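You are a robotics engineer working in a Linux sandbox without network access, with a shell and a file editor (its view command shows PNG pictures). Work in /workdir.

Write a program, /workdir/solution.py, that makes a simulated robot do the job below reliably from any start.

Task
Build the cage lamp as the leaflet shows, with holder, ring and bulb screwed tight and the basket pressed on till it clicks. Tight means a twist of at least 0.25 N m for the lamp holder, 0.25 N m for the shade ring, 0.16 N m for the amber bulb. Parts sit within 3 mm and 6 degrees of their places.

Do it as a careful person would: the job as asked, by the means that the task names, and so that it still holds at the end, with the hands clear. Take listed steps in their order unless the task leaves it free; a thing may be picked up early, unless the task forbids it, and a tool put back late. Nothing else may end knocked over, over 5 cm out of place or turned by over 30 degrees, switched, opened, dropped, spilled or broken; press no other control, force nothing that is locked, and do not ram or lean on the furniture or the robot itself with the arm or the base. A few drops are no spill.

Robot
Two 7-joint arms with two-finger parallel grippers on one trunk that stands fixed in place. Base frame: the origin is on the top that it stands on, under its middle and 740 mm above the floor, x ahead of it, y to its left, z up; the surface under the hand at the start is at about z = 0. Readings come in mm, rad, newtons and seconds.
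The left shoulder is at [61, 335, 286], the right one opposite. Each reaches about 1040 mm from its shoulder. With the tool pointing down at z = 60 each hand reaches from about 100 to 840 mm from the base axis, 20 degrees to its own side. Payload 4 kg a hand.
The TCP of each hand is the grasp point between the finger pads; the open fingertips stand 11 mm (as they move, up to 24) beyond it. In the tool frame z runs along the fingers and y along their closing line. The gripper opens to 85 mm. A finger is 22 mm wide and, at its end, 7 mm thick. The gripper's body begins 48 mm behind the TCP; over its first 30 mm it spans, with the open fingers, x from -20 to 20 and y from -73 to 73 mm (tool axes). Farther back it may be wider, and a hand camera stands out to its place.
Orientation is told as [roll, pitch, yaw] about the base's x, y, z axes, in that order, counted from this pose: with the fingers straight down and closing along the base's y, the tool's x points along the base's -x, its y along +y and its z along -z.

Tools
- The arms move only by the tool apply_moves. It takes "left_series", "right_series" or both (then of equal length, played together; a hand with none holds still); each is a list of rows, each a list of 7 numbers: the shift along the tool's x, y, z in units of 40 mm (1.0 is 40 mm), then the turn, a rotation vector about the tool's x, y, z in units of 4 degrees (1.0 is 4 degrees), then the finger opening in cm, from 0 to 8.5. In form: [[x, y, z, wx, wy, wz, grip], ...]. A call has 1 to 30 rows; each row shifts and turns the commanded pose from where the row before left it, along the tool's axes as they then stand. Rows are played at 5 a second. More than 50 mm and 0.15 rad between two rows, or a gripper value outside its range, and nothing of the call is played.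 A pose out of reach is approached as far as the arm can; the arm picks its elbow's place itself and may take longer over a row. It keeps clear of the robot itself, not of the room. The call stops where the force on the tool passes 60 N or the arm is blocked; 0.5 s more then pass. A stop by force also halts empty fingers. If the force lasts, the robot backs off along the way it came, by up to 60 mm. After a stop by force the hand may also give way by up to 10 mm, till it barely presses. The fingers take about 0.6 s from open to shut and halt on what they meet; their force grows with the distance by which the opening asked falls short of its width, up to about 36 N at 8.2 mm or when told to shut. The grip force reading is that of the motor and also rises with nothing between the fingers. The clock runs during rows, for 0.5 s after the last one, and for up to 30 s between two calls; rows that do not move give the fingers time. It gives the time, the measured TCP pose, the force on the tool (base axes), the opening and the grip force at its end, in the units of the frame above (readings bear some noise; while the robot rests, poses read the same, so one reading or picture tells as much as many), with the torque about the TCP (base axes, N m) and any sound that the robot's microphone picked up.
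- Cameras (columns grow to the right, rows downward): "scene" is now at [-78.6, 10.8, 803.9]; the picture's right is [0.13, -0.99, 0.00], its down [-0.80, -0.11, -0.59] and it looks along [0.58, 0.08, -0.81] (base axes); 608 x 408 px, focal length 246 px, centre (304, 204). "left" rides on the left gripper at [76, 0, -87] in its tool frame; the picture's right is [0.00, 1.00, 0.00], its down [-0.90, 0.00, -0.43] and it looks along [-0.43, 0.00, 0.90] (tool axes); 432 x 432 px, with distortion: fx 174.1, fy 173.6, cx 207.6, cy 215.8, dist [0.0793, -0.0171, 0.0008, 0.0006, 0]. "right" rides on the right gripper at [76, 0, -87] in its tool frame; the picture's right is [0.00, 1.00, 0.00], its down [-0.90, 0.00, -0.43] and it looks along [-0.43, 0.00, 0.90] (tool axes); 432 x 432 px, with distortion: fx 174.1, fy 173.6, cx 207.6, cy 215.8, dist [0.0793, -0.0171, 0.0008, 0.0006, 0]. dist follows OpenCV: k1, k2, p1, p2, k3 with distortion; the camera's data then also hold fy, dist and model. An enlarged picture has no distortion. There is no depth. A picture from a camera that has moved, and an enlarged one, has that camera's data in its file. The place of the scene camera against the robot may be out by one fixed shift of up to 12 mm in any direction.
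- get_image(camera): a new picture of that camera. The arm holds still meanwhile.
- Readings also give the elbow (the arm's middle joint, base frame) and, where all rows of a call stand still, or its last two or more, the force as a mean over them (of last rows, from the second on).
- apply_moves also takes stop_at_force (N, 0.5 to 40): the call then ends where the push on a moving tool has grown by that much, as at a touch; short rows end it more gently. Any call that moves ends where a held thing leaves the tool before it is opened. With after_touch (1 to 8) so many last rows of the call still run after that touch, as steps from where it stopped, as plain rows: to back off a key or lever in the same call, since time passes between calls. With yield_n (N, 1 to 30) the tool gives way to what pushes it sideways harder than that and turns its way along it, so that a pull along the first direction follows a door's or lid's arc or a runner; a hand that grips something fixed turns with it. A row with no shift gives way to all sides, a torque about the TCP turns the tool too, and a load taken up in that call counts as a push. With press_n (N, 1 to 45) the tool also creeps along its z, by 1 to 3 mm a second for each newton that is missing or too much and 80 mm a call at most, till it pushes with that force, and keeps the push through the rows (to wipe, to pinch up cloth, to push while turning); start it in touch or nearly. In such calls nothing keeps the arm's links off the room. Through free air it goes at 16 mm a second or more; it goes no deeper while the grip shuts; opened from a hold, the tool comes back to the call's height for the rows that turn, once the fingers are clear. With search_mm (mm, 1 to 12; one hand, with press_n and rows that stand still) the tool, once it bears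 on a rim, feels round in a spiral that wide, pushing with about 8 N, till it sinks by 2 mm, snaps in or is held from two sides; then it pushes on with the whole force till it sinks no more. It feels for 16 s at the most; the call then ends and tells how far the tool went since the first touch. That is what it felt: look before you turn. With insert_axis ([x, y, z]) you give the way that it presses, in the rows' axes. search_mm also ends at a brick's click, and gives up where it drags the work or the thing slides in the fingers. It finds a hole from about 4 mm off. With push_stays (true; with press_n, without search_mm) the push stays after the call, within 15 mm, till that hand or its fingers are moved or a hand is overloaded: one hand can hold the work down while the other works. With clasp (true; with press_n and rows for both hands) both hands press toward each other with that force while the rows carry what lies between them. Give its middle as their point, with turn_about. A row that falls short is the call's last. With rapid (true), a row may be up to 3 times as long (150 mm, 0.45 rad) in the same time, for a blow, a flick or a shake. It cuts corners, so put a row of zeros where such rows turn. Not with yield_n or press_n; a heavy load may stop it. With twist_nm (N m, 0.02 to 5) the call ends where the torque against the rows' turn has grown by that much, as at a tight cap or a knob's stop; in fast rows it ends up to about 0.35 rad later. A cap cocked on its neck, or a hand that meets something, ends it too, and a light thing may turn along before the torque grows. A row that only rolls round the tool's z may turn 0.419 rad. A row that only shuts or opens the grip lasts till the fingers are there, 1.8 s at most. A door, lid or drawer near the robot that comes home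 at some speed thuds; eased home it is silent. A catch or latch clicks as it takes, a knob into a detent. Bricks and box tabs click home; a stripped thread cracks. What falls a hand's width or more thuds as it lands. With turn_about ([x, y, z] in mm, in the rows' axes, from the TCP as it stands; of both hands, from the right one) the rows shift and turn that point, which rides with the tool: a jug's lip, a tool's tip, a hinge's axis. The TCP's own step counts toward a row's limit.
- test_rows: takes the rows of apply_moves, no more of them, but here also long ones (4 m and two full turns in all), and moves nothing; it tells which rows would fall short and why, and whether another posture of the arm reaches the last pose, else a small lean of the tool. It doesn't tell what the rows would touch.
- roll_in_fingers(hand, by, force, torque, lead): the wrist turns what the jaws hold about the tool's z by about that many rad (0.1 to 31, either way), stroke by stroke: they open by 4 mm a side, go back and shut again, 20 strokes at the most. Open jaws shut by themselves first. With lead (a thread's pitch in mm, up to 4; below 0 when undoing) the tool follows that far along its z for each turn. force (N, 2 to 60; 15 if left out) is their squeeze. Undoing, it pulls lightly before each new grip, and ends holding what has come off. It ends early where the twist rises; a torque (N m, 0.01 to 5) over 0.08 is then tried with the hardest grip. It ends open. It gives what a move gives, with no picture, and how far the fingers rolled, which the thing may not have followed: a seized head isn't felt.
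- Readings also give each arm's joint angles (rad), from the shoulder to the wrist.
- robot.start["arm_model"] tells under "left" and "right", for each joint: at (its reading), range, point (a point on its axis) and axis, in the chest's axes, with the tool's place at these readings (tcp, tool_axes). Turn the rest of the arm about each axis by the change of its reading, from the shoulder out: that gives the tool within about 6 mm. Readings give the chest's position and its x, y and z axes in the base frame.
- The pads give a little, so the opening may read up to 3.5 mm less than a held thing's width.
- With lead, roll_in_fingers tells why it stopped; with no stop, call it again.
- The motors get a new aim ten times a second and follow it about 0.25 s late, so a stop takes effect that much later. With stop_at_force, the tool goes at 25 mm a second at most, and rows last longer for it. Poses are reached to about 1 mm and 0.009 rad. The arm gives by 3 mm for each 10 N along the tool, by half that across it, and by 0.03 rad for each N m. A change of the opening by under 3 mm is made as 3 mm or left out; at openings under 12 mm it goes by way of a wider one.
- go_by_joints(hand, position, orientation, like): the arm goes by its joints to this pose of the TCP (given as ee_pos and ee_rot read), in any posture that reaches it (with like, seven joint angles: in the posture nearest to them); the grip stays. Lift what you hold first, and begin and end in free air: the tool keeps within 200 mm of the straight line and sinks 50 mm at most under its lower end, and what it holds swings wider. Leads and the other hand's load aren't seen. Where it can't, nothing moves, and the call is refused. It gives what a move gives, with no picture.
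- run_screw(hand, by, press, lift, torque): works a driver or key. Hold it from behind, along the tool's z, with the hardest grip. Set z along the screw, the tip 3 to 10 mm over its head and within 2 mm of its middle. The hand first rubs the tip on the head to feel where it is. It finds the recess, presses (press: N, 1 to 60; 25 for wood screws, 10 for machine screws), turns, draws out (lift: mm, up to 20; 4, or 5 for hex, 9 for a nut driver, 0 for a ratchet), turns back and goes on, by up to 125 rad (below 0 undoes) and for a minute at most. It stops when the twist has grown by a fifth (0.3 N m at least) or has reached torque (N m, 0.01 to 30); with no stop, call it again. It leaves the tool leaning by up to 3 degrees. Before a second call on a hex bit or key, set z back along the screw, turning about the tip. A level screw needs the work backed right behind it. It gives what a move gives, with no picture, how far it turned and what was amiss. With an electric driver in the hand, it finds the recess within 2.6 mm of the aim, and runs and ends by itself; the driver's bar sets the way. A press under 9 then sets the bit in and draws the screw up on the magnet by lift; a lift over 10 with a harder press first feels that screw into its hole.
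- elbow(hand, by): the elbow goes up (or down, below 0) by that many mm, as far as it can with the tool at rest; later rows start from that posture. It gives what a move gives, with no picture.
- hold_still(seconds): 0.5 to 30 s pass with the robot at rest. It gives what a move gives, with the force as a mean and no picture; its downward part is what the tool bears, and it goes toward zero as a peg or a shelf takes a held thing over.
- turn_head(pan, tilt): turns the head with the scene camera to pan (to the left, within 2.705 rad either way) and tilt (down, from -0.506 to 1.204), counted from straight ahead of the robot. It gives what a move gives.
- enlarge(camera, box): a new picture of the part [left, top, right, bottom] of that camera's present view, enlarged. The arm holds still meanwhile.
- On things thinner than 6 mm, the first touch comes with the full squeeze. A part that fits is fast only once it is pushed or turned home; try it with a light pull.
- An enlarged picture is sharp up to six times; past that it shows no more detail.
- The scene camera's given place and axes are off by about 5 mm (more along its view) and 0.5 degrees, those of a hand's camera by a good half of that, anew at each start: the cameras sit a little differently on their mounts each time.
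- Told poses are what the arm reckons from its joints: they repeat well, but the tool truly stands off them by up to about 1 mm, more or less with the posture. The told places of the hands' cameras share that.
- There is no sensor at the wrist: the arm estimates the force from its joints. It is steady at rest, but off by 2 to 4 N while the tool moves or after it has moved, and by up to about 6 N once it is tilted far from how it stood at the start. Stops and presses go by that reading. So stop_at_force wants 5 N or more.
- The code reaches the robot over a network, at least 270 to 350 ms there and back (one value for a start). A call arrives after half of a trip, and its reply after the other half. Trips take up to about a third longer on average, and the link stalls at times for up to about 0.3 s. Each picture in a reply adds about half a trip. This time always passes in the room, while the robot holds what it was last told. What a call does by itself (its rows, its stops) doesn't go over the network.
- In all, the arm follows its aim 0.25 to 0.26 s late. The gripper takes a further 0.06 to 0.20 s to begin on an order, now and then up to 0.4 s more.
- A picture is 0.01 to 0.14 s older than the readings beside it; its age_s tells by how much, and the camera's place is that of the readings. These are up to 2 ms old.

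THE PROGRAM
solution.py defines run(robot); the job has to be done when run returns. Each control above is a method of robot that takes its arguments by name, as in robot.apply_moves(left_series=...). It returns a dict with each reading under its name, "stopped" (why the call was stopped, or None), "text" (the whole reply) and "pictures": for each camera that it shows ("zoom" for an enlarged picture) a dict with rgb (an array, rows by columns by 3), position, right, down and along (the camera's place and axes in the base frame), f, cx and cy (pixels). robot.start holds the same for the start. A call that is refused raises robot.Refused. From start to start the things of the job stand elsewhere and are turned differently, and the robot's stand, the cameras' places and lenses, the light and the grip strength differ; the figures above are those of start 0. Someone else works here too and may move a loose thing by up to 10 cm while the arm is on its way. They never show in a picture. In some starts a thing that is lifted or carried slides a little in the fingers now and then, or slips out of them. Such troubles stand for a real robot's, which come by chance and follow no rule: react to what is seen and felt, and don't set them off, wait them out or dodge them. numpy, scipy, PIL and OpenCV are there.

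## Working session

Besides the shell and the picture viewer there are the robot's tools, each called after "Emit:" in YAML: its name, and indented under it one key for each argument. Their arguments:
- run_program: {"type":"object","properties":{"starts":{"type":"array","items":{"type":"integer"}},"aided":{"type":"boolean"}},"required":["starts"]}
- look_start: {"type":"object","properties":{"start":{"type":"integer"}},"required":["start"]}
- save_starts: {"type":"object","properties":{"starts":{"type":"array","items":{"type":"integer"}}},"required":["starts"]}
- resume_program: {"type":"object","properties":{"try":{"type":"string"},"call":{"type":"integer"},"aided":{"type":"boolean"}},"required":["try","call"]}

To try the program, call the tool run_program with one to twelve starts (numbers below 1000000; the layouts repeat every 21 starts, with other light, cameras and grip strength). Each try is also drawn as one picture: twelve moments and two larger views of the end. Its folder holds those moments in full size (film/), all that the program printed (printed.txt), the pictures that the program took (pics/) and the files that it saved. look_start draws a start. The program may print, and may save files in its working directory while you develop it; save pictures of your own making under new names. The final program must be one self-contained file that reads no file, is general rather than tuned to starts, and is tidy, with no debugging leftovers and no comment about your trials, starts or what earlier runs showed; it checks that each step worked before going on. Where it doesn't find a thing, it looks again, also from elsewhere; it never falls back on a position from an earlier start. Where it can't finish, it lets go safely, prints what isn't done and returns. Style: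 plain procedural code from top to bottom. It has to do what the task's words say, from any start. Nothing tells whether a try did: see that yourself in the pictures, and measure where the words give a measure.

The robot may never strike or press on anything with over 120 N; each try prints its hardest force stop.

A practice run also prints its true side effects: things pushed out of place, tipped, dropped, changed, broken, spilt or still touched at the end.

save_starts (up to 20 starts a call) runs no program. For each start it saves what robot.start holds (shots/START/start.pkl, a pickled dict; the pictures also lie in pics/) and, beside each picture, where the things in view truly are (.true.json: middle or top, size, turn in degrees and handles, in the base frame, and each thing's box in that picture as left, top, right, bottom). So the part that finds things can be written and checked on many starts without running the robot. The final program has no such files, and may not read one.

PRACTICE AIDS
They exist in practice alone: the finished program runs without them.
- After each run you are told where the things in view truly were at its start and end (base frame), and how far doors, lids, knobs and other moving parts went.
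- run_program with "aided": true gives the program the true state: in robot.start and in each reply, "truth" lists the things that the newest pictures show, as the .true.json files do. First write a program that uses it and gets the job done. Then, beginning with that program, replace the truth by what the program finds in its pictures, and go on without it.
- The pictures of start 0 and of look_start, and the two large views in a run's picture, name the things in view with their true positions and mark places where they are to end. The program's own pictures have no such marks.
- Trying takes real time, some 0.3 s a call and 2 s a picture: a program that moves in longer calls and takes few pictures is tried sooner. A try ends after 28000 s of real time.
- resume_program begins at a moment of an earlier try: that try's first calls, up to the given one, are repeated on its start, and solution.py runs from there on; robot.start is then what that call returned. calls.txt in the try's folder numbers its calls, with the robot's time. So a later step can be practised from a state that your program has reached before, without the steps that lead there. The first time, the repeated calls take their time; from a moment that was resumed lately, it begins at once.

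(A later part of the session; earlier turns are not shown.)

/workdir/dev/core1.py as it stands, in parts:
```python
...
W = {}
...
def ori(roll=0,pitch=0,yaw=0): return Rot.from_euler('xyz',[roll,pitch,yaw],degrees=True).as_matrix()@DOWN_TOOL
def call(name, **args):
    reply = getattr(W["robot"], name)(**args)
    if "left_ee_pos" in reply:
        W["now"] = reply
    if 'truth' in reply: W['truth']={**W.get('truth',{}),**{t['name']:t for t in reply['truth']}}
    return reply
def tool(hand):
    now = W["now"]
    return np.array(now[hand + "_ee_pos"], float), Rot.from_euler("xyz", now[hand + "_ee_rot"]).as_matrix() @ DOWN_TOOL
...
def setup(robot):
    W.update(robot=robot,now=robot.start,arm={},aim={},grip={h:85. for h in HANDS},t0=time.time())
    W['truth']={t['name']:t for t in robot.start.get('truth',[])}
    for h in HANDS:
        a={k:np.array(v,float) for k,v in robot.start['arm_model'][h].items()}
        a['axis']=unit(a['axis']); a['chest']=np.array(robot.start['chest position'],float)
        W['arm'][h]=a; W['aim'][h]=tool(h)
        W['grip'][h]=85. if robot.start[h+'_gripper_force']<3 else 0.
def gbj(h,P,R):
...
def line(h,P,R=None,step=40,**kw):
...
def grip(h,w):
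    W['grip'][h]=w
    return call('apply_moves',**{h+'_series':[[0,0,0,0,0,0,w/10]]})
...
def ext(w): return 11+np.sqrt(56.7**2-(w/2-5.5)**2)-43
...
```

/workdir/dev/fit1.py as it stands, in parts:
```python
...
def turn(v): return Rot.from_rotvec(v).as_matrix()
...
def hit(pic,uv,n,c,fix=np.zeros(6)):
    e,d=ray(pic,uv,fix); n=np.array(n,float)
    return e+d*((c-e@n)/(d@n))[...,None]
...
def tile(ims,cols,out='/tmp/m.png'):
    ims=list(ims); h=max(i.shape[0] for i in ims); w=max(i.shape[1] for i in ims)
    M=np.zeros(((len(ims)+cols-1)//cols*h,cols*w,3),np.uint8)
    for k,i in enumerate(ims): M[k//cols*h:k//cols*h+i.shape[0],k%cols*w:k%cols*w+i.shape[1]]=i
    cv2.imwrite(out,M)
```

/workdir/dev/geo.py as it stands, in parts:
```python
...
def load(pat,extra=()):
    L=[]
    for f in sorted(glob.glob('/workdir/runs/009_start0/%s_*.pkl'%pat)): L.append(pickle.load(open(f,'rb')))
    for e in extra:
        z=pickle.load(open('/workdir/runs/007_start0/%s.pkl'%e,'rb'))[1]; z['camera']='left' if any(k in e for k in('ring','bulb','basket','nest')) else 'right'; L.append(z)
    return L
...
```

View /workdir/runs/014_start63/film.png

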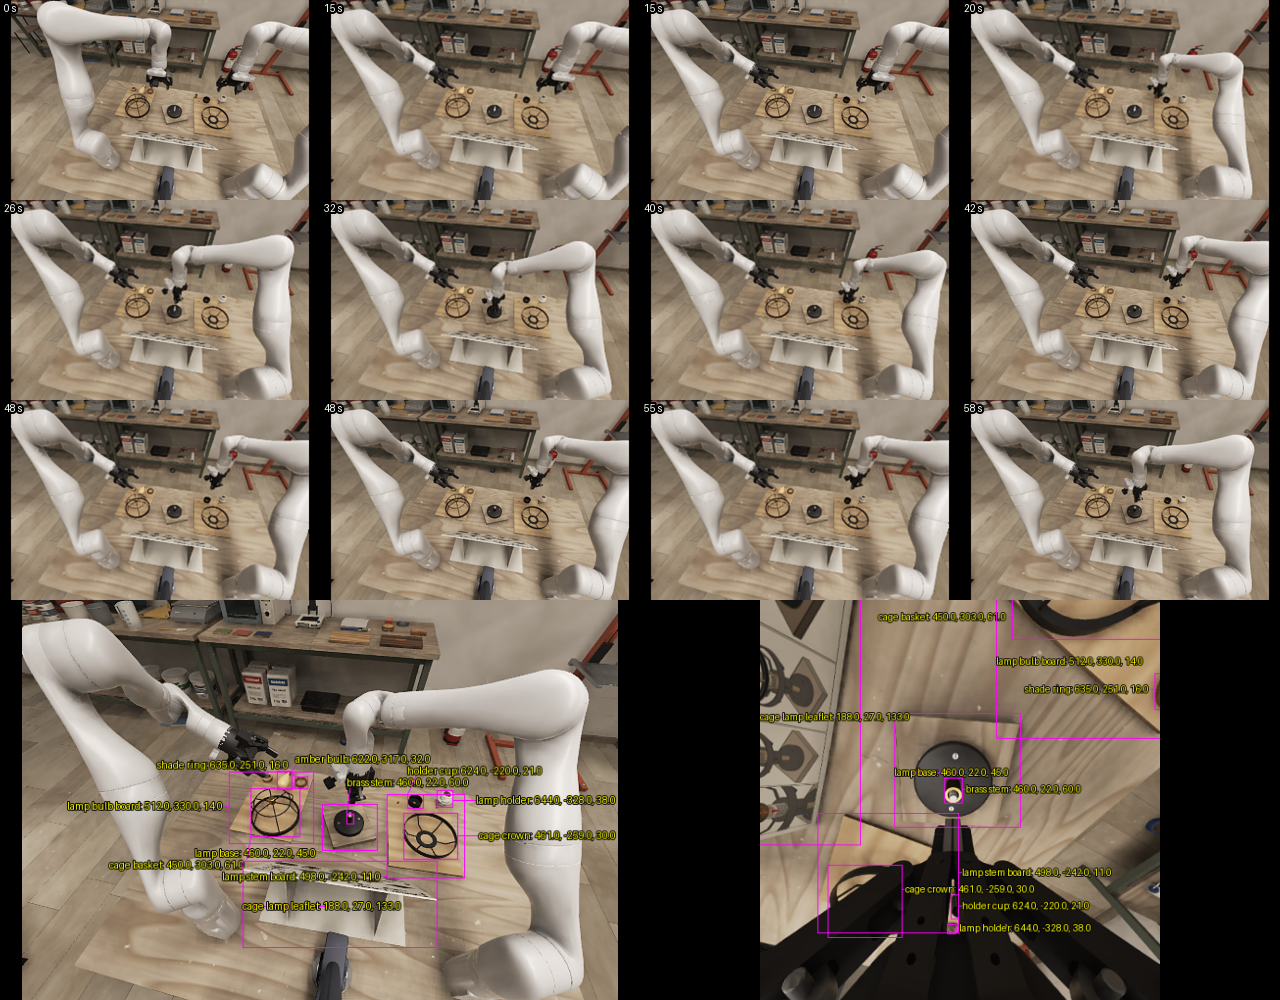

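```bash
cd /workdir && sed -e 's/stopped in row \([0-9]*\) ([a-z]* hand): the \([a-z]*\).*/STOP \1 \2/' runs/014_start0/printed.txt | cut -c1-150 | sed -n 7,140p | grep -v '^grip'
```

```text
lift holder t 55.9 [644.1, -328.3, 199.7] yaw -60.0 F [-0.3, 0.0, -2.7] Mz -0.06 w 38.9 35.7  
   TRUE base [460.0, 22.0, 45.0] y-64 t0
ins holder bottom 86.5 t 62.4 [460.0, 22.0, 145.3] yaw -60.0 F [-0.9, -0.3, 0.3] Mz -0.02 w 38.9 35.5 STOP 1 force
   TRUE holder [460.0, 22.0, 115.0] y93 t0 base [460.0, 22.0, 45.0] y-64 t0 crown [461.0, -259.0, 30.0] y84 t0
fwd0 t 73.7 [459.6, 22.9, 144.5] yaw 98.9 F [-1.0, 0.9, 6.7] Mz 0.02 w 38.9 36.1  
   TRUE holder [460.0, 23.0, 114.0] y156 t0 base [460.0, 23.0, 45.0] y-64 t0 crown [461.0, -259.0, 30.0] y84 t0
fwd1 t 87.5 [460.1, 26.0, 143.3] yaw 91.0 F [-0.6, 0.3, 4.6] Mz 0.05 w 37.5 36.3  
   TRUE holder [460.0, 24.0, 113.0] y-103 t0 base [460.0, 24.0, 45.0] y-66 t0 crown [461.0, -259.0, 30.0] y84 t0
fwd2 t 101.3 [460.2, 24.5, 141.7] yaw 93.6 F [-1.0, -3.2, 6.1] Mz 0.05 w 38.9 35.5  
   TRUE holder [460.0, 24.0, 113.0] y2 t0 base [460.0, 24.0, 45.0] y-66 t0 crown [461.0, -259.0, 30.0] y84 t0
fwd3 t 116.1 [460.3, 24.6, 141.5] yaw 92.2 F [1.1, 0.4, 6.2] Mz 0.01 w 38.0 34.3  
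   TRUE holder [460.0, 24.0, 112.0] y104 t0 base [460.0, 24.0, 45.0] y-66 t0 crown [461.0, -259.0, 30.0] y84 t0
fwd4 t 128.0 [460.4, 24.2, 141.9] yaw -71.3 F [-0.8, 0.5, 0.3] Mz -0.19 w 38.4 35.6 STOP 5 torque
   TRUE holder [460.0, 24.0, 112.0] y40 t0 base [460.0, 24.0, 45.0] y-66 t0
 rest t 129.7 [460.3, 24.2, 141.8] yaw -71.3 F [1.4, 0.8, -0.3] Mz -0.13 w 38.4 36.1  
  step t 130.9 [460.3, 24.1, 141.8] yaw -75.0 F [-0.3, -0.3, 1.2] Mz -0.08 w 38.4 35.6  
  step t 132.1 [460.2, 24.0, 141.8] yaw -79.2 F [0.6, 1.0, 0.5] Mz -0.04 w 38.4 35.6  
  step t 133.3 [460.0, 23.7, 141.9] yaw -83.0 F [-0.2, -0.3, -0.5] Mz -0.05 w 38.4 35.8  
   TRUE holder [460.0, 24.0, 112.0] y28 t0 base [460.0, 24.0, 45.0] y-66 t0 crown [461.0, -259.0, 30.0] y84 t0
  step t 134.9 [459.9, 23.6, 141.8] yaw -87.0 F [0.0, -2.1, 0.6] Mz 0.06 w 38.4 35.9  
  step t 136.2 [459.8, 23.5, 141.8] yaw -91.2 F [-0.3, -1.7, -1.2] Mz 0.02 w 38.4 35.7  
  step t 137.4 [459.8, 23.6, 141.8] yaw -95.0 F [-2.7, -1.3, -0.3] Mz -0.01 w 38.4 35.8  
   TRUE holder [460.0, 24.0, 112.0] y16 t0 base [460.0, 24.0, 45.0] y-66 t0 crown [461.0, -259.0, 30.0] y84 t0
 open t 139.0 [460.1, 23.8, 141.8] yaw -95.0 F [-0.4, -1.3, -0.3] Mz 0.0 w 48.8 0.1  
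 open t 140.4 [460.1, 23.8, 141.9] yaw -95.0 F [-0.4, -1.4, -0.5] Mz -0.01 w 48.8 0.0  
   TRUE holder [460.0, 24.0, 112.0] y16 t0 base [460.0, 24.0, 45.0] y-66 t0 crown [461.0, -259.0, 30.0] y84 t0
fwd5 t 153.6 [459.9, 23.7, 140.4] yaw 97.5 F [-0.4, -0.3, 0.4] Mz 0.0 w 37.5 35.4 STOP 15 torque
   TRUE holder [460.0, 24.0, 111.0] y82 t0 base [460.0, 24.0, 45.0] y-66 t0
 rest t 155.4 [459.9, 23.7, 140.4] yaw 97.8 F [-0.9, -0.9, 1.1] Mz -0.01 w 37.5 36.1  
  step t 156.6 [459.4, 23.7, 140.5] yaw 94.2 F [1.0, -1.7, 0.7] Mz 0.1 w 37.5 35.3  
  step t 157.8 [459.6, 24.2, 140.5] yaw 90.4 F [-1.0, 0.7, -1.4] Mz 0.34 w 37.5 35.6  
  step t 159.0 [459.7, 24.1, 140.3] yaw 86.6 F [1.8, 1.5, -1.3] Mz 0.27 w 37.5 35.6  
   TRUE holder [459.0, 24.0, 111.0] y71 t0 base [459.0, 24.0, 45.0] y-69 t0 crown [461.0, -259.0, 30.0] y84 t0
  step t 160.8 [459.7, 24.5, 140.3] yaw 82.2 F [-4.7, -0.2, 1.2] Mz -0.03 w 37.5 35.6  
  step t 162.2 [460.6, 23.6, 140.3] yaw 78.4 F [1.3, -0.4, -0.4] Mz 0.16 w 37.5 35.4  
  step t 163.4 [459.9, 24.1, 140.3] yaw 74.5 F [-0.2, -1.1, 0.2] Mz 0.43 w 37.5 35.4  
   TRUE holder [460.0, 25.0, 111.0] y60 t0 base [460.0, 25.0, 45.0] y-77 t0 crown [461.0, -259.0, 30.0] y84 t0
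  step t 165.0 [460.3, 23.6, 140.3] yaw 70.6 F [0.9, 1.5, 0.1] Mz 0.41 w 37.5 35.9  
  step t 166.2 [460.3, 23.8, 140.5] yaw 66.4 F [0.8, 1.6, 1.0] Mz 0.19 w 37.5 36.0  
  step t 167.3 [459.6, 24.2, 140.4] yaw 62.7 F [1.5, 1.0, -0.7] Mz 0.47 w 37.5 35.8  
   TRUE holder [460.0, 24.0, 111.0] y49 t0 base [460.0, 24.0, 45.0] y-86 t0 crown [461.0, -259.0, 30.0] y84 t0
  step t 168.9 [460.2, 24.2, 140.3] yaw 58.2 F [1.4, 1.8, -0.5] Mz 0.11 w 38.0 35.8  
  step t 170.1 [460.3, 23.9, 140.2] yaw 54.4 F [1.2, 1.1, 0.6] Mz 0.14 w 38.0 36.0  
  step t 171.3 [460.6, 24.4, 140.2] yaw 50.1 F [-1.6, 1.8, -0.1] Mz 0.17 w 38.0 36.0  
   TRUE holder [461.0, 25.0, 111.0] y37 t0 base [461.0, 25.0, 45.0] y-97 t0 crown [461.0, -259.0, 30.0] y84 t0
 open t 173.0 [460.0, 23.2, 140.2] yaw 50.0 F [0.5, -0.1, -0.9] Mz 0.07 w 49.2 0.1  
 open t 174.3 [460.0, 23.3, 140.2] yaw 50.0 F [0.5, 0.0, -0.8] Mz 0.06 w 49.2 0.1  
   TRUE holder [461.0, 25.0, 111.0] y37 t0 base [461.0, 25.0, 45.0] y-97 t0 crown [461.0, -259.0, 30.0] y84 t0
lift crown t 185.4 [409.1, -330.1, 239.8] yaw -36.0 F [2.3, -0.9, -3.0] Mz 0.01 w 3.7 31.8  
   TRUE base [461.0, 25.0, 45.0] y-97 t0
ins crown bottom 110.4 t 203.2 [409.7, -46.0, 162.0] yaw -36.1 F [0.7, -1.7, 0.4] Mz -0.07 w 3.7 32.4 STOP 2 force
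   TRUE crown [461.0, 25.0, 133.0] y84 t0 holder [461.0, 25.0, 111.0] y37 t0
lift ring t 234.2 [634.3, 251.6, 240.0] yaw -89.9 F [-1.0, 1.5, -1.6] Mz 0.06 w 53.6 36.3  
   TRUE base [461.0, 25.0, 45.0] y-97 t0
ins ring bottom 122.1 t 240.5 [460.6, 24.9, 147.6] yaw -89.9 F [0.2, -0.4, -1.0] Mz -0.08 w 53.6 35.4 STOP 1 force
   TRUE ring [461.0, 25.0, 129.0] y116 t0
   TRUE ring [461.0, 25.0, 129.0] y116 t0 base [461.0, 25.0, 45.0] y-97 t0 crown [462.0, 25.0, 133.0] y84 t0
fwd0 t 252.5 [461.3, 24.5, 146.0] yaw 3.7 F [-3.6, 0.1, 3.5] Mz 0.04 w 52.4 33.0  
   TRUE ring [461.0, 25.0, 127.0] y168 t0 base [461.0, 25.0, 45.0] y-97 t0 crown [462.0, 25.0, 133.0] y84 t0
fwd1 t 266.2 [460.4, 24.6, 145.0] yaw 16.0 F [-5.8, 4.9, 4.5] Mz 0.09 w 53.1 35.3  
   TRUE ring [461.0, 25.0, 125.0] y-82 t0 base [461.0, 25.0, 45.0] y-97 t0 crown [462.0, 25.0, 133.0] y84 t0
fwd2 t 279.3 [461.3, 23.9, 144.9] yaw 147.4 F [-1.2, 1.2, -1.1] Mz 0.09 w 53.1 35.8 STOP 7 torque
   TRUE ring [461.0, 25.0, 124.0] y156 t0 base [461.0, 25.0, 45.0] y-97 t0
 rest t 281.1 [461.3, 23.9, 144.9] yaw 147.4 F [-1.4, 1.2, -1.1] Mz 0.1 w 53.1 35.4  
  step t 282.3 [461.3, 23.9, 144.9] yaw 143.4 F [0.8, 0.6, -1.4] Mz 0.07 w 53.1 35.5  
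  step t 283.4 [461.2, 23.9, 144.9] yaw 139.3 F [0.0, -0.4, -3.1] Mz 0.06 w 53.1 35.0  
  step t 284.6 [461.2, 23.9, 144.8] yaw 135.4 F [-0.8, -1.2, -2.3] Mz 0.0 w 53.1 34.5  
   TRUE ring [461.0, 25.0, 124.0] y144 t0 base [461.0, 25.0, 45.0] y-97 t0 crown [462.0, 25.0, 133.0] y84 t0
  step t 286.3 [461.2, 23.8, 144.8] yaw 131.6 F [-0.8, 0.2, -1.9] Mz 0.0 w 53.1 35.8  
  step t 287.4 [461.1, 23.8, 144.8] yaw 127.5 F [-0.7, -0.4, -0.6] Mz 0.0 w 53.1 35.5  
  step t 288.6 [461.1, 23.8, 144.8] yaw 123.5 F [-1.9, -0.9, -0.4] Mz -0.06 w 53.1 35.9  
   TRUE ring [461.0, 25.0, 124.0] y133 t0 base [461.0, 25.0, 45.0] y-97 t0 crown [462.0, 25.0, 133.0] y84 t0
 open t 290.2 [461.1, 23.8, 144.7] yaw 123.5 F [-1.6, -0.7, -0.7] Mz -0.08 w 63.2 0.0  
 open t 291.6 [461.1, 23.8, 144.7] yaw 123.5 F [-1.6, -0.6, -0.7] Mz -0.08 w 63.2 0.0  
   TRUE ring [461.0, 25.0, 124.0] y133 t0 base [461.0, 25.0, 45.0] y-97 t0 crown [462.0, 25.0, 133.0] y84 t0
fwd3 t 303.7 [460.2, 24.5, 142.0] yaw 19.3 F [-2.9, -2.6, 2.9] Mz 0.01 w 52.4 35.1  
   TRUE ring [461.0, 25.0, 122.0] y-145 t0 base [461.0, 25.0, 45.0] y-97 t0 crown [462.0, 25.0, 133.0] y84 t0
fwd4 t 316.1 [460.5, 24.0, 138.5] yaw 147.5 F [-1.8, -1.6, -1.3] Mz -0.31 w 52.4 33.3 STOP 8 torque
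   TRUE ring [461.0, 24.0, 121.0] y102 t0 base [461.0, 24.0, 45.0] y-95 t0
 rest t 317.8 [461.3, 24.6, 138.8] yaw 148.1 F [-0.6, 3.3, -1.6] Mz -0.13 w 52.4 33.4  
  step t 319.9 [460.2, 24.2, 138.6] yaw 144.3 F [-2.8, -1.5, -2.4] Mz -0.07 w 52.0 32.5  
  step t 321.2 [462.2, 25.2, 138.6] yaw 140.6 F [-0.2, 0.4, -2.8] Mz -0.01 w 52.0 32.8  
  step t 322.4 [461.5, 24.2, 138.7] yaw 136.2 F [-2.4, -0.6, -1.0] Mz -0.08 w 52.0 32.7  
   TRUE ring [462.0, 25.0, 121.0] y91 t0 base [462.0, 25.0, 45.0] y-106 t0 crown [463.0, 24.0, 133.0] y72 t0
  step t 324.1 [461.8, 24.4, 138.8] yaw 132.4 F [-1.2, 1.4, -0.9] Mz 0.02 w 52.0 33.3  
  step t 326.1 [461.4, 24.7, 138.8] yaw 128.5 F [-0.9, 0.2, -3.5] Mz -0.14 w 52.0 32.9  
  step t 327.3 [461.3, 24.5, 138.9] yaw 124.2 F [0.2, 0.2, -3.2] Mz -0.06 w 52.0 32.7  
   TRUE ring [462.0, 25.0, 121.0] y79 t0 base [462.0, 25.0, 45.0] y-118 t0 crown [463.0, 24.0, 133.0] y60 t0
 open t 329.6 [460.6, 24.6, 139.3] yaw 124.2 F [0.4, 0.7, -0.4] Mz 0.01 w 63.2 0.0  
 open t 331.0 [460.4, 24.3, 139.6] yaw 124.2 F [0.1, 0.2, -0.2] Mz 0.01 w 63.2 0.1  
   TRUE ring [462.0, 25.0, 121.0] y79 t0 base [462.0, 25.0, 45.0] y-118 t0 crown [463.0, 24.0, 133.0] y60 t0
fwd5 t 339.5 [462.3, 25.4, 139.3] yaw -65.4 F [1.8, 1.1, -0.9] Mz -0.22 w 54.1 35.7 STOP 2 torque
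   TRUE ring [462.0, 27.0, 121.0] y84 t0 base [462.0, 27.0, 45.0] y-113 t0
 rest t 341.3 [462.0, 25.2, 139.3] yaw -65.2 F [1.3, 2.3, -1.4] Mz -0.18 w 54.1 35.8  
  step t 342.5 [461.0, 23.7, 139.4] yaw -69.0 F [0.5, -2.5, -0.3] Mz -0.15 w 54.1 35.6  
  step t 343.7 [461.1, 24.6, 139.2] yaw -72.8 F [-1.1, -1.2, -0.6] Mz -0.02 w 54.1 35.6  
  step t 345.6 [461.5, 24.2, 139.2] yaw -77.1 F [-0.5, -1.6, -6.3] Mz -0.15 w 54.1 35.7  
   TRUE ring [461.0, 26.0, 121.0] y74 t0 base [462.0, 26.0, 45.0] y-123 t0 crown [462.0, 25.0, 133.0] y55 t0
  step t 347.3 [461.3, 24.0, 139.3] yaw -81.2 F [-0.5, -1.4, -10.3] Mz -0.05 w 54.1 35.7  
  step t 348.4 [461.1, 23.8, 139.6] yaw -85.3 F [-0.6, -0.8, -6.3] Mz 0.04 w 54.1 35.9  
  step t 349.6 [461.3, 24.6, 139.3] yaw -89.2 F [-0.6, -0.4, -7.6] Mz -0.13 w 54.1 35.2  
   TRUE ring [461.0, 26.0, 121.0] y62 t0 base [461.0, 26.0, 45.0] y-135 t0 crown [462.0, 25.0, 133.0] y43 t0
 open t 352.4 [461.3, 24.5, 138.4] yaw -89.1 F [0.2, 2.2, -0.3] Mz -0.11 w 62.8 0.0  
 open t 353.8 [461.3, 24.5, 138.6] yaw -89.1 F [0.2, 2.2, -0.4] Mz -0.11 w 62.8 0.0  
   TRUE ring [461.0, 26.0, 121.0] y62 t0 base [461.0, 26.0, 45.0] y-135 t0 crown [462.0, 25.0, 133.0] y43 t0
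fwd6 t 360.9 [460.7, 25.7, 142.8] yaw -15.0 F [-1.5, -0.1, -1.6] Mz -0.3 w 52.0 35.2 STOP 2 torque
   TRUE ring [461.0, 26.0, 121.0] y60 t0 base [461.0, 26.0, 45.0] y-133 t0
 rest t 362.7 [460.8, 25.7, 142.8] yaw -14.8 F [-2.8, -0.4, -1.6] Mz -0.23 w 52.0 35.5  
  step t 364.6 [460.8, 25.6, 142.7] yaw -18.2 F [1.2, -2.1, -2.2] Mz 0.16 w 52.4 35.5  
  step t 365.8 [460.8, 26.1, 142.8] yaw -22.2 F [-0.6, 1.3, -4.4] Mz 0.08 w 52.4 35.3  
  step t 367.0 [460.9, 24.9, 142.7] yaw -26.3 F [-0.5, -2.7, -5.1] Mz 0.15 w 52.4 35.1  
   TRUE ring [461.0, 25.0, 121.0] y49 t0 base [461.0, 25.0, 45.0] y-143 t0 crown [462.0, 25.0, 133.0] y30 t0
  step t 368.6 [460.8, 25.8, 142.5] yaw -30.3 F [-1.5, -0.3, -4.7] Mz -0.07 w 52.4 35.3  
  step t 369.9 [460.9, 25.7, 142.5] yaw -34.3 F [0.0, 0.6, -5.0] Mz -0.09 w 52.4 35.7  
  step t 371.1 [460.7, 25.4, 142.6] yaw -38.4 F [-0.9, 0.8, -3.3] Mz 0.04 w 52.4 35.7  
   TRUE ring [461.0, 26.0, 121.0] y37 t0 base [461.0, 26.0, 45.0] y-155 t0 crown [461.0, 25.0, 133.0] y18 t0
 open t 373.5 [460.7, 25.3, 143.2] yaw -38.4 F [0.5, -0.5, -0.5] Mz -0.01 w 63.2 0.1  
 open t 374.9 [460.6, 25.3, 143.3] yaw -38.5 F [0.5, -0.4, -0.5] Mz 0.0 w 63.2 0.0  
   TRUE ring [461.0, 26.0, 121.0] y37 t0 base [461.0, 26.0, 45.0] y-155 t0 crown [461.0, 25.0, 133.0] y18 t0
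fwd7 t 381.3 [460.2, 25.9, 139.3] yaw -9.9 F [-4.0, -0.7, -2.9] Mz 0.08 w 52.4 33.0 STOP 3 torque
```

```bash
cd /workdir && for s in 0 42; do echo == $s; sed -e 's/stopped in row \([0-9]*\) ([a-z]* hand): the \([a-z]*\).*/STOP \1 \2/' runs/014_start$s/printed.txt | cut -c1-150 | grep -A12 '^bulb' ; done; sed -e 's/stopped in row \([0-9]*\) ([a-z]* hand): the \([a-z]*\).*/STOP \1 \2/' runs/014_start42/printed.txt | cut -c1-110 | grep -B1000 'lift crown' | grep -E '^(fwd|  step| open)' | awk '{print $1,$8,$12,$14,$16,$18,$19,$20}' | tail -42 | paste - - ; python3 - <<'E'
import sys; sys.path.insert(0,'dev')
from fit1 import *
tile([cv2.imread('runs/014_start%d/%s.png'%(s,n)) for s,n in [(0,'bulb0'),(0,'bulb1'),(0,'bulb2'),(0,'ringon'),(0,'basket0'),(0,'basket2')]],3)
E
```

```text
== 0
bulb [622. 317.  32.] [-0.9961947   0.08715574 -0.        ]
grip t 535.6 [593.5, 323.2, 63.1] yaw 174.3 F [-13.8, 3.5, 42.1] Mz -0.25 w 40.0 35.5  
   TRUE base [460.0, 29.0, 45.0] y39 t0
   TRUE bulb [630.0, 314.0, 31.0] y-97 t90
ins bulb 105.0 t 546.4 [457.4, 37.6, 182.5] yaw -73.1 F [-2.7, -1.8, -2.1] Mz 0.32 w 0.0 28.5  
   TRUE bulb [630.0, 314.0, 31.0] y-97 t90
   TRUE bulb [630.0, 314.0, 31.0] y-97 t90
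   TRUE bulb [643.0, 315.0, 31.0] y-97 t90 base [460.0, 29.0, 45.0] y39 t0 crown [459.0, 29.0, 133.0] y-150 t0
grip t 562.6 [646.7, 313.9, 77.0] yaw -24.8 F [-2.9, -1.8, 23.2] Mz -0.06 w 0.0 25.3  
fwd0 t 564.6 [647.9, 315.4, 77.0] yaw -69.6 F [-2.1, -1.1, -0.3] Mz -0.12 w 0.0 28.8 STOP 4 torque
   TRUE bulb [675.0, 323.0, 31.0] y-96 t90 base [460.0, 29.0, 45.0] y39 t0
 rest t 566.5 [647.2, 314.2, 77.0] yaw -69.7 F [-1.3, -1.1, -1.7] Mz -0.12 w 0.0 28.5  
  step t 567.7 [647.1, 314.4, 77.0] yaw -74.1 F [-0.9, 0.1, 0.8] Mz -0.08 w 0.0 29.0  
== 42
bulb [622. 317.  32.] [-0.9961947   0.08715574 -0.        ]
grip t 463.9 [597.1, 322.4, 62.2] yaw 175.0 F [-11.7, 8.0, 34.6] Mz -0.63 w 40.3 35.5  
   TRUE base [456.0, 21.0, 45.0] y146 t0
refused it found no way there; nothing moved
   TRUE bulb [487.0, 24.0, 195.0] y-96 t92
ins bulb 115.4 t 474.3 [455.2, 27.3, 192.9] yaw 174.9 F [-0.1, 0.6, 2.5] Mz 0.12 w 40.3 35.5 STOP 2 force
   TRUE bulb [486.0, 24.0, 163.0] y-96 t92
   TRUE bulb [1422.0, 800.0, -719.0] y155 t79
   TRUE bulb [1473.0, 801.0, -719.0] y12 t79 base [456.0, 21.0, 45.0] y146 t0 crown [456.0, 21.0, 133.0] y38 t0
grip t 502.7 [798.4, 286.5, -30.6] yaw -17.1 F [-2.1, 2.5, 0.1] Mz -0.06 w 0.0 28.6  
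fwd0 t 513.4 [797.8, 287.1, -37.7] yaw 36.0 F [-1.9, -0.7, 1.9] Mz 0.04 w 0.0 29.0 STOP 15 torque
   TRUE bulb [1473.0, 801.0, -719.0] y12 t79 base [456.0, 21.0, 45.0] y146 t0
 rest t 515.2 [798.0, 287.0, -37.2] yaw 36.0 F [-2.0, -0.7, 1.9] Mz 0.05 w 0.0 29.2  
fwd7 9.7 0.1] 0.07 38.0 STOP 3 torque	step 6.9 0.0] 0.22 37.7   
step 3.0 0.0] 0.07 37.7   	step -0.9 0.2] 0.49 37.7   
step -5.2 0.2] 0.13 37.7   	step -9.2 1.1] 0.19 38.0   
step -13.3 -0.3] -0.23 38.0   	open -13.6 -0.2] -0.03 49.1   
open -13.6 -0.2] -0.03 49.1   	fwd8 43.5 -1.6] -0.15 38.0 STOP 3 torque
step 40.6 -0.7] 0.14 38.0   	step 36.7 0.0] 0.29 38.0   
step 32.3 0.0] 0.27 38.0   	step 28.4 0.4] -0.01 38.0   
step 24.5 1.6] 0.31 38.5   	step 20.7 -0.3] -0.07 38.5   
open 19.9 0.2] 0.11 49.7   	open 19.9 0.3] 0.11 49.7   
fwd9 66.9 0.1] 0.02 38.5 STOP 2 torque	step 63.1 0.8] 0.05 38.5   
step 59.1 -1.9] -0.09 38.0   	step 54.9 -0.6] 0.12 38.0   
step 51.0 0.6] 0.04 37.7   	step 47.0 -2.9] 0.03 37.7   
step 43.0 -3.6] -0.2 37.7   	open 43.0 -1.0] -0.01 49.1   
open 43.0 -1.0] 0.0 49.1   	fwd10 73.1 1.3] -0.52 37.7 STOP 2 torque
step 70.0 -0.2] 0.07 37.7   	step 65.9 0.2] 0.3 38.0   
step 61.9 0.5] 0.05 38.0   	step 58.0 0.2] 0.09 38.0   
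step 53.8 -1.0] 0.26 38.0   	step 50.0 1.4] 0.27 38.0   
step 45.9 1.4] 0.32 38.0   	step 42.2 0.1] 0.39 38.0   
step 38.2 1.2] 0.81 38.0   	step 34.1 2.3] 0.41 38.0   
step 29.9 0.8] 0.23 38.5   	step 25.7 2.5] 0.43 38.5   
open 25.7 -0.1] -0.08 49.7   	open 25.7 -0.1] -0.08 49.7   
```

View /tmp/m.png

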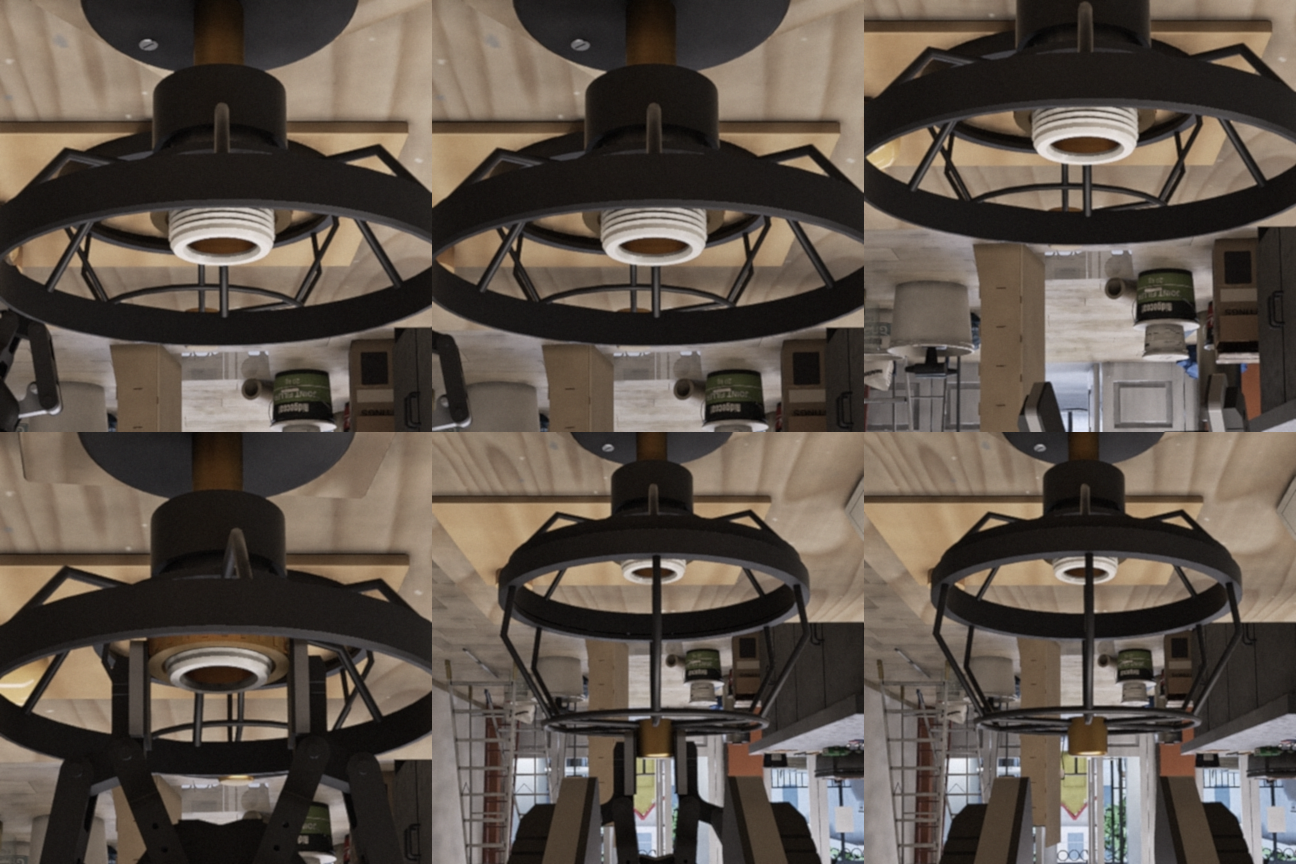

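```bash
cd /workdir && cat > dev/e3.py <<'E'
def T(n): return [t for k,t in W['truth'].items() if k.endswith(n)][0]
def C(n): return np.array(T(n)['centre'],float)
def run(robot):
    setup(robot)
    for h,name,tip,H,w in [('right','stem',12,36,20),('right','cup',3,23,52),('right','holder',36,58,40),('left','ring',3,13,54)]:
        for k in range(3):
            call('get_image',camera=h)
            c=C(name); R=ori(0,0,-60); 
            if abs(c[2]-9-H/2)>3 or T(name)['tilt']>5: print(name,'not upright',c); break
            W['grip'][h]=w+20; gbj(h,[*c[:2],130],R); grip(h,w+20)
            z=9+tip+ext(w); line(h,[*c[:2],z],R); r=grip(h,0); out=[name,r[h+'_gripper_force']]; lost=False
            for dz in (15,35,60,100):
                r=line(h,[*c[:2],z+dz],R,step=6); call('get_image',camera=h)
                out.append('%d:%s t%d w%.1f%s'%(tool(h)[0][2]-z,(C(name)-c).astype(int).tolist(),T(name)['tilt'],r[h+'_gripper_width'],r.get('heard','')))
                if r['stopped']: out.append(r['stopped'][:18]); lost=True; W['aim'][h]=tool(h); break
            if not lost:
                r=line(h,[*c[:2],z+15],R,step=20); r=line(h,[*c[:2],z-3],R,stop_at_force=6); out.append('down %.1f'%(tool(h)[0][2]-z))
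            grip(h,w+20); p,_=tool(h); W['aim'][h]=tool(h); line(h,[*p[:2],130]); print(*out)
            if not lost: break
E
cat dev/core1.py dev/e3.py > solution.py
```

```text
(no output)
```

Emit:
run_program:
  starts: [21,63,84,105]
  aided: true

```text
start 21: the program ran to its end; ended at 106 s after 68 calls; force stops 0; side effects: none; picture: runs/015_start21/film.png
truly, at the start (base frame, mm): lamp base middle [460.0, 22.0, 45.0], turned -64.0 degrees; brass stem middle [647.0, -128.0, 27.0], turned 69.0 degrees; holder cup middle [630.0, -211.0, 21.0], turned 99.0 degrees; cage crown middle [461.0, -259.0, 30.0], turned 84.0 degrees; lamp holder middle [644.0, -328.0, 38.0], turned 93.0 degrees; shade ring middle [635.0, 251.0, 16.0], turned 116.0 degrees; amber bulb middle [622.0, 317.0, 32.0], turned -95.0 degrees; cage basket middle [450.0, 303.0, 61.0], turned -32.0 degrees; lamp stem board middle [498.0, -242.0, 11.0], turned 93.0 degrees; lamp bulb board middle [512.0, 330.0, 14.0], turned 89.0 degrees; cage lamp leaflet middle [188.0, 27.0, 133.0], turned 93.0 degrees
truly, at the end (base frame, mm): lamp base middle [460.0, 22.0, 45.0], turned -64.0 degrees; brass stem middle [647.0, -128.0, 27.0], turned 75.0 degrees; holder cup middle [630.0, -211.0, 21.0], turned 99.0 degrees; cage crown middle [461.0, -259.0, 30.0], turned 84.0 degrees; lamp holder middle [644.0, -328.0, 38.0], turned 93.0 degrees; shade ring middle [635.0, 250.0, 16.0], turned 116.0 degrees; amber bulb middle [622.0, 317.0, 32.0], turned -95.0 degrees; cage basket middle [450.0, 303.0, 61.0], turned -32.0 degrees; lamp bulb board middle [512.0, 330.0, 14.0], turned 89.0 degrees; lamp stem board middle [498.0, -242.0, 11.0], turned 93.0 degrees
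stem 28.9 14:[0, 0, 2] t1 w19.2 34:[0, 0, 23] t1 w19.2 60:[0, 0, 48] t1 w19.2 99:[0, 0, 88] t1 w19.2 down 12.5
cup 28.9 14:[0, 0, 15] t0 w51.1 35:[0, 0, 35] t0 w51.1 60:[0, 0, 60] t0 w51.1 100:[0, 0, 100] t0 w51.1 down -0.4
holder 28.7 14:[0, 0, 14] t0 w38.9 34:[0, 0, 35] t0 w38.9 59:[0, 0, 60] t0 w38.9 99:[-1, 0, 99] t0 w38.9 down -0.4
ring 28.8 14:[0, -1, 14] t0 w53.6 35:[0, -1, 34] t0 w53.6 60:[0, 0, 59] t0 w53.6 100:[0, 0, 99] t0 w53.6 down 0.4

start 63: the program ran to its end; ended at 101 s after 68 calls; force stops 0; side effects: none; picture: runs/015_start63/film.png
truly, at the start (base frame, mm): lamp base middle [460.0, 22.0, 45.0], turned -64.0 degrees; brass stem middle [647.0, -128.0, 27.0], turned 69.0 degrees; holder cup middle [630.0, -211.0, 21.0], turned 99.0 degrees; cage crown middle [461.0, -259.0, 30.0], turned 84.0 degrees; lamp holder middle [644.0, -328.0, 38.0], turned 93.0 degrees; shade ring middle [635.0, 251.0, 16.0], turned 116.0 degrees; amber bulb middle [622.0, 317.0, 32.0], turned -95.0 degrees; cage basket middle [450.0, 303.0, 61.0], turned -32.0 degrees; lamp stem board middle [498.0, -242.0, 11.0], turned 93.0 degrees; cage lamp leaflet middle [188.0, 27.0, 133.0], turned 93.0 degrees; lamp bulb board middle [512.0, 330.0, 14.0], turned 89.0 degrees
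truly, at the end (base frame, mm): lamp base middle [460.0, 22.0, 45.0], turned -64.0 degrees; brass stem middle [648.0, -128.0, 27.0], turned 69.0 degrees; holder cup middle [630.0, -211.0, 21.0], turned 99.0 degrees; cage crown middle [461.0, -259.0, 30.0], turned 84.0 degrees; lamp holder middle [644.0, -328.0, 38.0], turned 93.0 degrees; shade ring middle [634.0, 251.0, 16.0], turned 116.0 degrees; amber bulb middle [622.0, 317.0, 32.0], turned -95.0 degrees; cage basket middle [450.0, 303.0, 61.0], turned -32.0 degrees; lamp bulb board middle [512.0, 330.0, 14.0], turned 89.0 degrees; lamp stem board middle [498.0, -242.0, 11.0], turned 93.0 degrees
stem 39.1 15:[0, -1, 15] t0 w19.5 35:[0, 0, 35] t0 w19.5 59:[0, -1, 60] t0 w19.5 100:[0, -1, 100] t0 w19.5 down -0.1
cup 38.9 15:[0, 0, 15] t0 w51.3 35:[0, 0, 35] t0 w51.3 60:[0, 0, 60] t0 w51.3 99:[0, 0, 99] t0 w51.3 down -0.4
holder 38.9 15:[0, 0, 15] t0 w38.7 35:[0, 0, 35] t0 w38.7 60:[0, 0, 60] t0 w38.7 100:[0, 0, 100] t0 w38.7 down 0.4
ring 38.8 14:[0, 0, 14] t0 w53.7 34:[0, 0, 34] t0 w53.7 60:[0, 0, 60] t0 w53.7 100:[0, 0, 99] t0 w53.7 down 0.2

start 84: the program ran to its end; ended at 102 s after 68 calls; force stops 0; side effects: none; picture: runs/015_start84/film.png
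truly, at the start (base frame, mm): lamp base middle [460.0, 22.0, 45.0], turned -64.0 degrees; brass stem middle [647.0, -128.0, 27.0], turned 69.0 degrees; holder cup middle [630.0, -211.0, 21.0], turned 99.0 degrees; cage crown middle [461.0, -259.0, 30.0], turned 84.0 degrees; lamp holder middle [644.0, -328.0, 38.0], turned 93.0 degrees; shade ring middle [635.0, 251.0, 16.0], turned 116.0 degrees; amber bulb middle [622.0, 317.0, 32.0], turned -95.0 degrees; cage basket middle [450.0, 303.0, 61.0], turned -32.0 degrees; lamp stem board middle [498.0, -242.0, 11.0], turned 93.0 degrees; lamp bulb board middle [512.0, 330.0, 14.0], turned 89.0 degrees; cage lamp leaflet middle [188.0, 27.0, 133.0], turned 93.0 degrees
truly, at the end (base frame, mm): lamp base middle [460.0, 22.0, 45.0], turned -64.0 degrees; brass stem middle [647.0, -128.0, 27.0], turned 69.0 degrees; holder cup middle [631.0, -211.0, 21.0], turned 103.0 degrees; cage crown middle [461.0, -259.0, 30.0], turned 84.0 degrees; lamp holder middle [644.0, -328.0, 38.0], turned 93.0 degrees; shade ring middle [635.0, 250.0, 16.0], turned 116.0 degrees; amber bulb middle [622.0, 317.0, 32.0], turned -95.0 degrees; cage basket middle [450.0, 303.0, 61.0], turned -32.0 degrees; lamp bulb board middle [512.0, 330.0, 14.0], turned 89.0 degrees; lamp stem board middle [498.0, -242.0, 11.0], turned 93.0 degrees
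stem 31.6 14:[0, 0, 15] t0 w19.6 35:[0, -1, 36] t0 w19.6 59:[0, 0, 60] t0 w19.6 99:[0, 0, 100] t0 w19.6 down -0.1
cup 31.6 15:[0, 0, 15] t0 w51.2 35:[0, 0, 35] t0 w51.2 60:[0, 0, 60] t0 w51.2 100:[0, 0, 99] t0 w50.4 down 0.1
holder 31.3 14:[-1, 0, 15] t0 w38.7 35:[0, 0, 35] t0 w38.7 59:[0, 0, 60] t0 w38.7 99:[0, 0, 100] t0 w38.7 down -0.1
ring 31.6 15:[0, 0, 14] t0 w53.6 35:[0, 0, 34] t0 w53.6 60:[0, 0, 59] t0 w53.6 100:[0, 0, 99] t0 w53.6 down 0.5

start 105: the program ran to its end; ended at 103 s after 68 calls; force stops 0; side effects: none; picture: runs/015_start105/film.png
truly, at the start (base frame, mm): lamp base middle [460.0, 22.0, 45.0], turned -64.0 degrees; brass stem middle [647.0, -128.0, 27.0], turned 69.0 degrees; holder cup middle [630.0, -211.0, 21.0], turned 99.0 degrees; cage crown middle [461.0, -259.0, 30.0], turned 84.0 degrees; lamp holder middle [644.0, -328.0, 38.0], turned 93.0 degrees; shade ring middle [635.0, 251.0, 16.0], turned 116.0 degrees; amber bulb middle [622.0, 317.0, 32.0], turned -95.0 degrees; cage basket middle [450.0, 303.0, 61.0], turned -32.0 degrees; cage lamp leaflet middle [188.0, 27.0, 133.0], turned 93.0 degrees; lamp stem board middle [498.0, -242.0, 11.0], turned 93.0 degrees; lamp bulb board middle [512.0, 330.0, 14.0], turned 89.0 degrees
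truly, at the end (base frame, mm): lamp base middle [460.0, 22.0, 45.0], turned -64.0 degrees; brass stem middle [647.0, -128.0, 27.0], turned 69.0 degrees; holder cup middle [630.0, -211.0, 21.0], turned 100.0 degrees; cage crown middle [461.0, -259.0, 30.0], turned 84.0 degrees; lamp holder middle [644.0, -328.0, 38.0], turned 93.0 degrees; shade ring middle [635.0, 251.0, 16.0], turned 116.0 degrees; amber bulb middle [622.0, 317.0, 32.0], turned -95.0 degrees; cage basket middle [450.0, 303.0, 61.0], turned -32.0 degrees; lamp bulb board middle [512.0, 330.0, 14.0], turned 89.0 degrees; lamp stem board middle [498.0, -242.0, 11.0], turned 93.0 degrees
stem 35.6 14:[0, 0, 15] t0 w19.4 34:[0, -1, 35] t0 w19.4 59:[1, -1, 60] t0 w19.4 99:[0, 0, 100] t0 w19.4 down -0.2
cup 35.5 15:[0, 0, 15] t0 w51.1 35:[1, 0, 35] t0 w51.1 60:[0, -1, 60] t0 w51.1 100:[0, 0, 100] t0 w51.1 down -0.2
holder 35.7 14:[0, 0, 15] t0 w38.9 34:[0, 0, 35] t0 w38.9 59:[0, 0, 60] t0 w38.9 99:[0, 0, 100] t0 w38.9 down -0.3
ring 35.9 15:[0, 0, 15] t0 w53.6 34:[0, 0, 34] t0 w53.6 60:[0, 0, 60] t0 w53.6 100:[0, 0, 100] t0 w53.6 down -0.3
```

```bash
cd /workdir && cat > /tmp/v.py <<'E'
import sys; sys.path.insert(0,'dev')
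from fit1 import *
P=pickle.load(open('runs/012_start12/survey.pkl','rb'))
T={t['name']:t for t in P[0]['truth']}
def loc(n,p):
    t=T[n]; a=np.radians(t['yaw']); return (turn([0,0,-a])@(p-[*t['centre'][:2],0])).round(1)
for n,t in T.items(): print(n,t['centre'],t['size'],t['yaw'])
print('base',loc('lamp base',hit(P[2],[130,712-408],[0,0,1],42)))
for uv,z in [((102,73),265),((434,345),265),((547,311),2),((175,228),2),((226,261),2),((384,397),2)]:
    print(uv,loc('cage lamp leaflet',hit(P[3],uv,[0,0,1],z)))
print('nest',loc('lamp bulb board',hit(P[1],[985-608,157],[0,0,1],27)),'corner',loc('lamp bulb board',hit(P[1],[903-608,322],[0,0,1],9)))
for uv,z in [((230,921-816),21),((273,957-816),21),((62,1042-816),9),((217,1184-816),9),((376,997-816),9)]: print('peg',loc('lamp stem board',hit(P[4],uv,[0,0,1],z)))
import json
for s in range(21):
    d={}
    for c in ['scene','left','right']:
        for t in json.load(open(f'shots/{s}/pics/000_{c}.true.json'))['things']: d[t['name']]=t
    T=d
    try: print(s,'L',d['cage lamp leaflet']['yaw'],'B',d['lamp stem board']['yaw'],d['lamp bulb board']['yaw'],*[loc('lamp stem board',np.array(d[n]['centre'],float))[:2].round().astype(int) for n in ('brass stem','holder cup','lamp holder')],loc('lamp bulb board',np.array(d['amber bulb']['centre'],float))[:2].round().astype(int))
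    except KeyError as e: print(s,e)
E
python3 /tmp/v.py; python3 -c "
import pickle,numpy as np
s=pickle.load(open('shots/0/start.pkl','rb'))
for h in ('left','right'):
  a=s['arm_model'][h]; print(np.round(a['point']).tolist(),np.round(a['range'],2).tolist(),np.round(a['axis'][6],2),a['tcp'])
"
```

```text
[[60.0, 330.0, -128.0], [61.0, 335.0, 0.0], [139.0, 331.0, 196.0], [212.0, 315.0, 392.0], [364.0, 186.0, 330.0], [443.0, 123.0, 298.0], [443.0, 123.0, 130.0]] [[-3.05, 3.05], [-2.2, 2.2], [-3.05, 3.05], [0.03, 2.53], [-3.05, 3.05], [-2.04, 2.04], [-3.05, 3.05]] [ 0.  0. -1.] [442.8, 123.2, -11.6]
[[60.0, -330.0, -128.0], [59.0, -335.0, 0.0], [122.0, -351.0, 200.0], [183.0, -356.0, 402.0], [345.0, -228.0, 372.0], [429.0, -166.0, 357.0], [429.0, -165.0, 189.0]] [[-3.05, 3.05], [-2.2, 2.2], [-3.05, 3.05], [0.03, 2.53], [-3.05, 3.05], [-2.04, 2.04], [-3.05, 3.05]] [ 0. -0.  1.] [429.0, -165.2, 47.3]Traceback (most recent call last):
  File "/tmp/v.py", line 4, in <module>
    T={t['name']:t for t in P[0]['truth']}
       ~^^^^^^^^
TypeError: string indices must be integers, not 'str'
```

```bash
cd /workdir && sed -i "s/T={t\['name'\]:t for t in P\[0\]\['truth'\]}/T=P[0]['truth']/" /tmp/v.py && python3 /tmp/v.py
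```

```text
lamp base [538.0, 1.0, 45.0] [160.0, 160.0, 90.0] 43.0
brass stem [489.0, -152.0, 27.0] [20.0, 20.0, 36.0] -85.0
holder cup [428.0, -244.0, 21.0] [52.0, 52.0, 23.0] 45.0
cage crown [301.0, -131.0, 30.0] [179.0, 178.0, 45.0] 45.0
lamp holder [352.0, -281.0, 38.0] [55.0, 55.0, 58.0] -59.0
shade ring [730.0, 34.0, 16.0] [54.0, 54.0, 13.0] 35.0
amber bulb [918.0, 147.0, 22.0] [45.0, 45.0, 99.0] -144.0
cage basket [734.0, 312.0, 61.0] [194.0, 187.0, 104.0] 171.0
cage lamp leaflet [259.0, 204.0, 133.0] [420.0, 193.0, 265.0] 52.0
lamp stem board [339.0, -170.0, 11.0] [240.0, 320.0, 21.0] 45.0
lamp bulb board [715.0, 211.0, 14.0] [240.0, 320.0, 27.0] 40.0
base [-9.4  6.4 42. ]
(102, 73) [206.9  57.  265. ]
(434, 345) [-212.4   52.8  265. ]
(547, 311) [-211.2  -96.9    2. ]
(175, 228) [206.7  99.4   2. ]
(226, 261) [123.5  88.4   2. ]
(384, 397) [-131.4   83.1    2. ]
nest [  69.  -114.9   27. ] corner [-119.7  158.8    9. ]
peg [  79.6 -116.7   21. ]
peg [   5.3 -110.9   21. ]
peg [115.2 160.1   9. ]
peg [-122.   158.5    9. ]
peg [-119.1 -161.9    9. ]
0 L 93.0 B 93.0 89.0 [ 106 -155] [  24 -133] [ -94 -141] [ -11 -110]
1 L 91.0 B 90.0 89.0 [107  -5] [ 15 -91] [-161  -65] [  28 -110]
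2 L 88.0 B 90.0 82.0 [107 -87] [  10 -115] [-181 -142] [  24 -115]
3 L 94.0 B 94.0 95.0 [  96 -118] [  10 -106] [ -70 -115] [-85   8]
4 L 90.0 B 87.0 87.0 [150 -44] [  31 -120] [ -93 -152] [ 101 -147]
5 L 51.0 B 39.0 56.0 [49 31] [100 -58] [  18 -142] [ 22 -71]
6 L 93.0 B 90.0 78.0 [146 -65] [ -29 -149] [-114 -106] [  18 -138]
7 L 45.0 B 42.0 37.0 [  85 -185] [  11 -115] [ -76 -138] [104 -81]
8 L 88.0 B 81.0 95.0 [ 113 -152] [  40 -119] [ -37 -146] [  12 -124]
9 L 90.0 B 100.0 96.0 [ 96 -77] [ 124 -152] [-103 -110] [-154   93]
10 L 49.0 B 46.0 50.0 [  79 -148] [ 72 -86] [ -99 -136] [ 110 -149]
11 L 92.0 B 98.0 93.0 [ 104 -159] [   9 -171] [ -97 -117] [ 33 -96]
12 L 52.0 B 45.0 40.0 [119 -93] [  11 -115] [-69 -88] [ 114 -180]
13 L 91.0 B 85.0 97.0 [143  86] [ 113 -159] [ -75 -143] [  35 -145]
14 L 93.0 B 97.0 85.0 [  29 -122] [129  88] [ -69 -144] [ -17 -148]
15 L 88.0 B 90.0 88.0 [  52 -119] [125  84] [-117 -102] [  16 -158]
16 L 129.0 B 141.0 131.0 [  93 -139] [ 10 -84] [-159 -177] [ -10 -137]
17 L 133.0 B 150.0 130.0 [  87 -187] [103 -79] [-151  -82] [-251 -146]
18 L 84.0 B 91.0 92.0 [ 114 -155] [  11 -114] [ -84 -138] [-84  -2]
19 L 89.0 B 88.0 85.0 [  93 -153] [  28 -150] [ 164 -135] [107 -94]
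20 L 50.0 B 45.0 43.0 [136 -18] [  10 -115] [-189 -108] [-138 -126]
```

```bash
cd /workdir && cat > /tmp/v.py <<'E'
import sys; sys.path.insert(0,'dev')
from fit1 import *
ims=[]
for s in (1,3,5,8,9,11,13,14,15,17,18,22):
    S=pickle.load(open(f'shots/{s}/start.pkl','rb'))
    for c in ('right','left'): ims.append(cv2.resize(S['pictures'][c]['rgb'][:330,:,::-1],(260,198),interpolation=cv2.INTER_AREA))
tile(ims,6)
E
python3 /tmp/v.py
```

```text
(no output)
```

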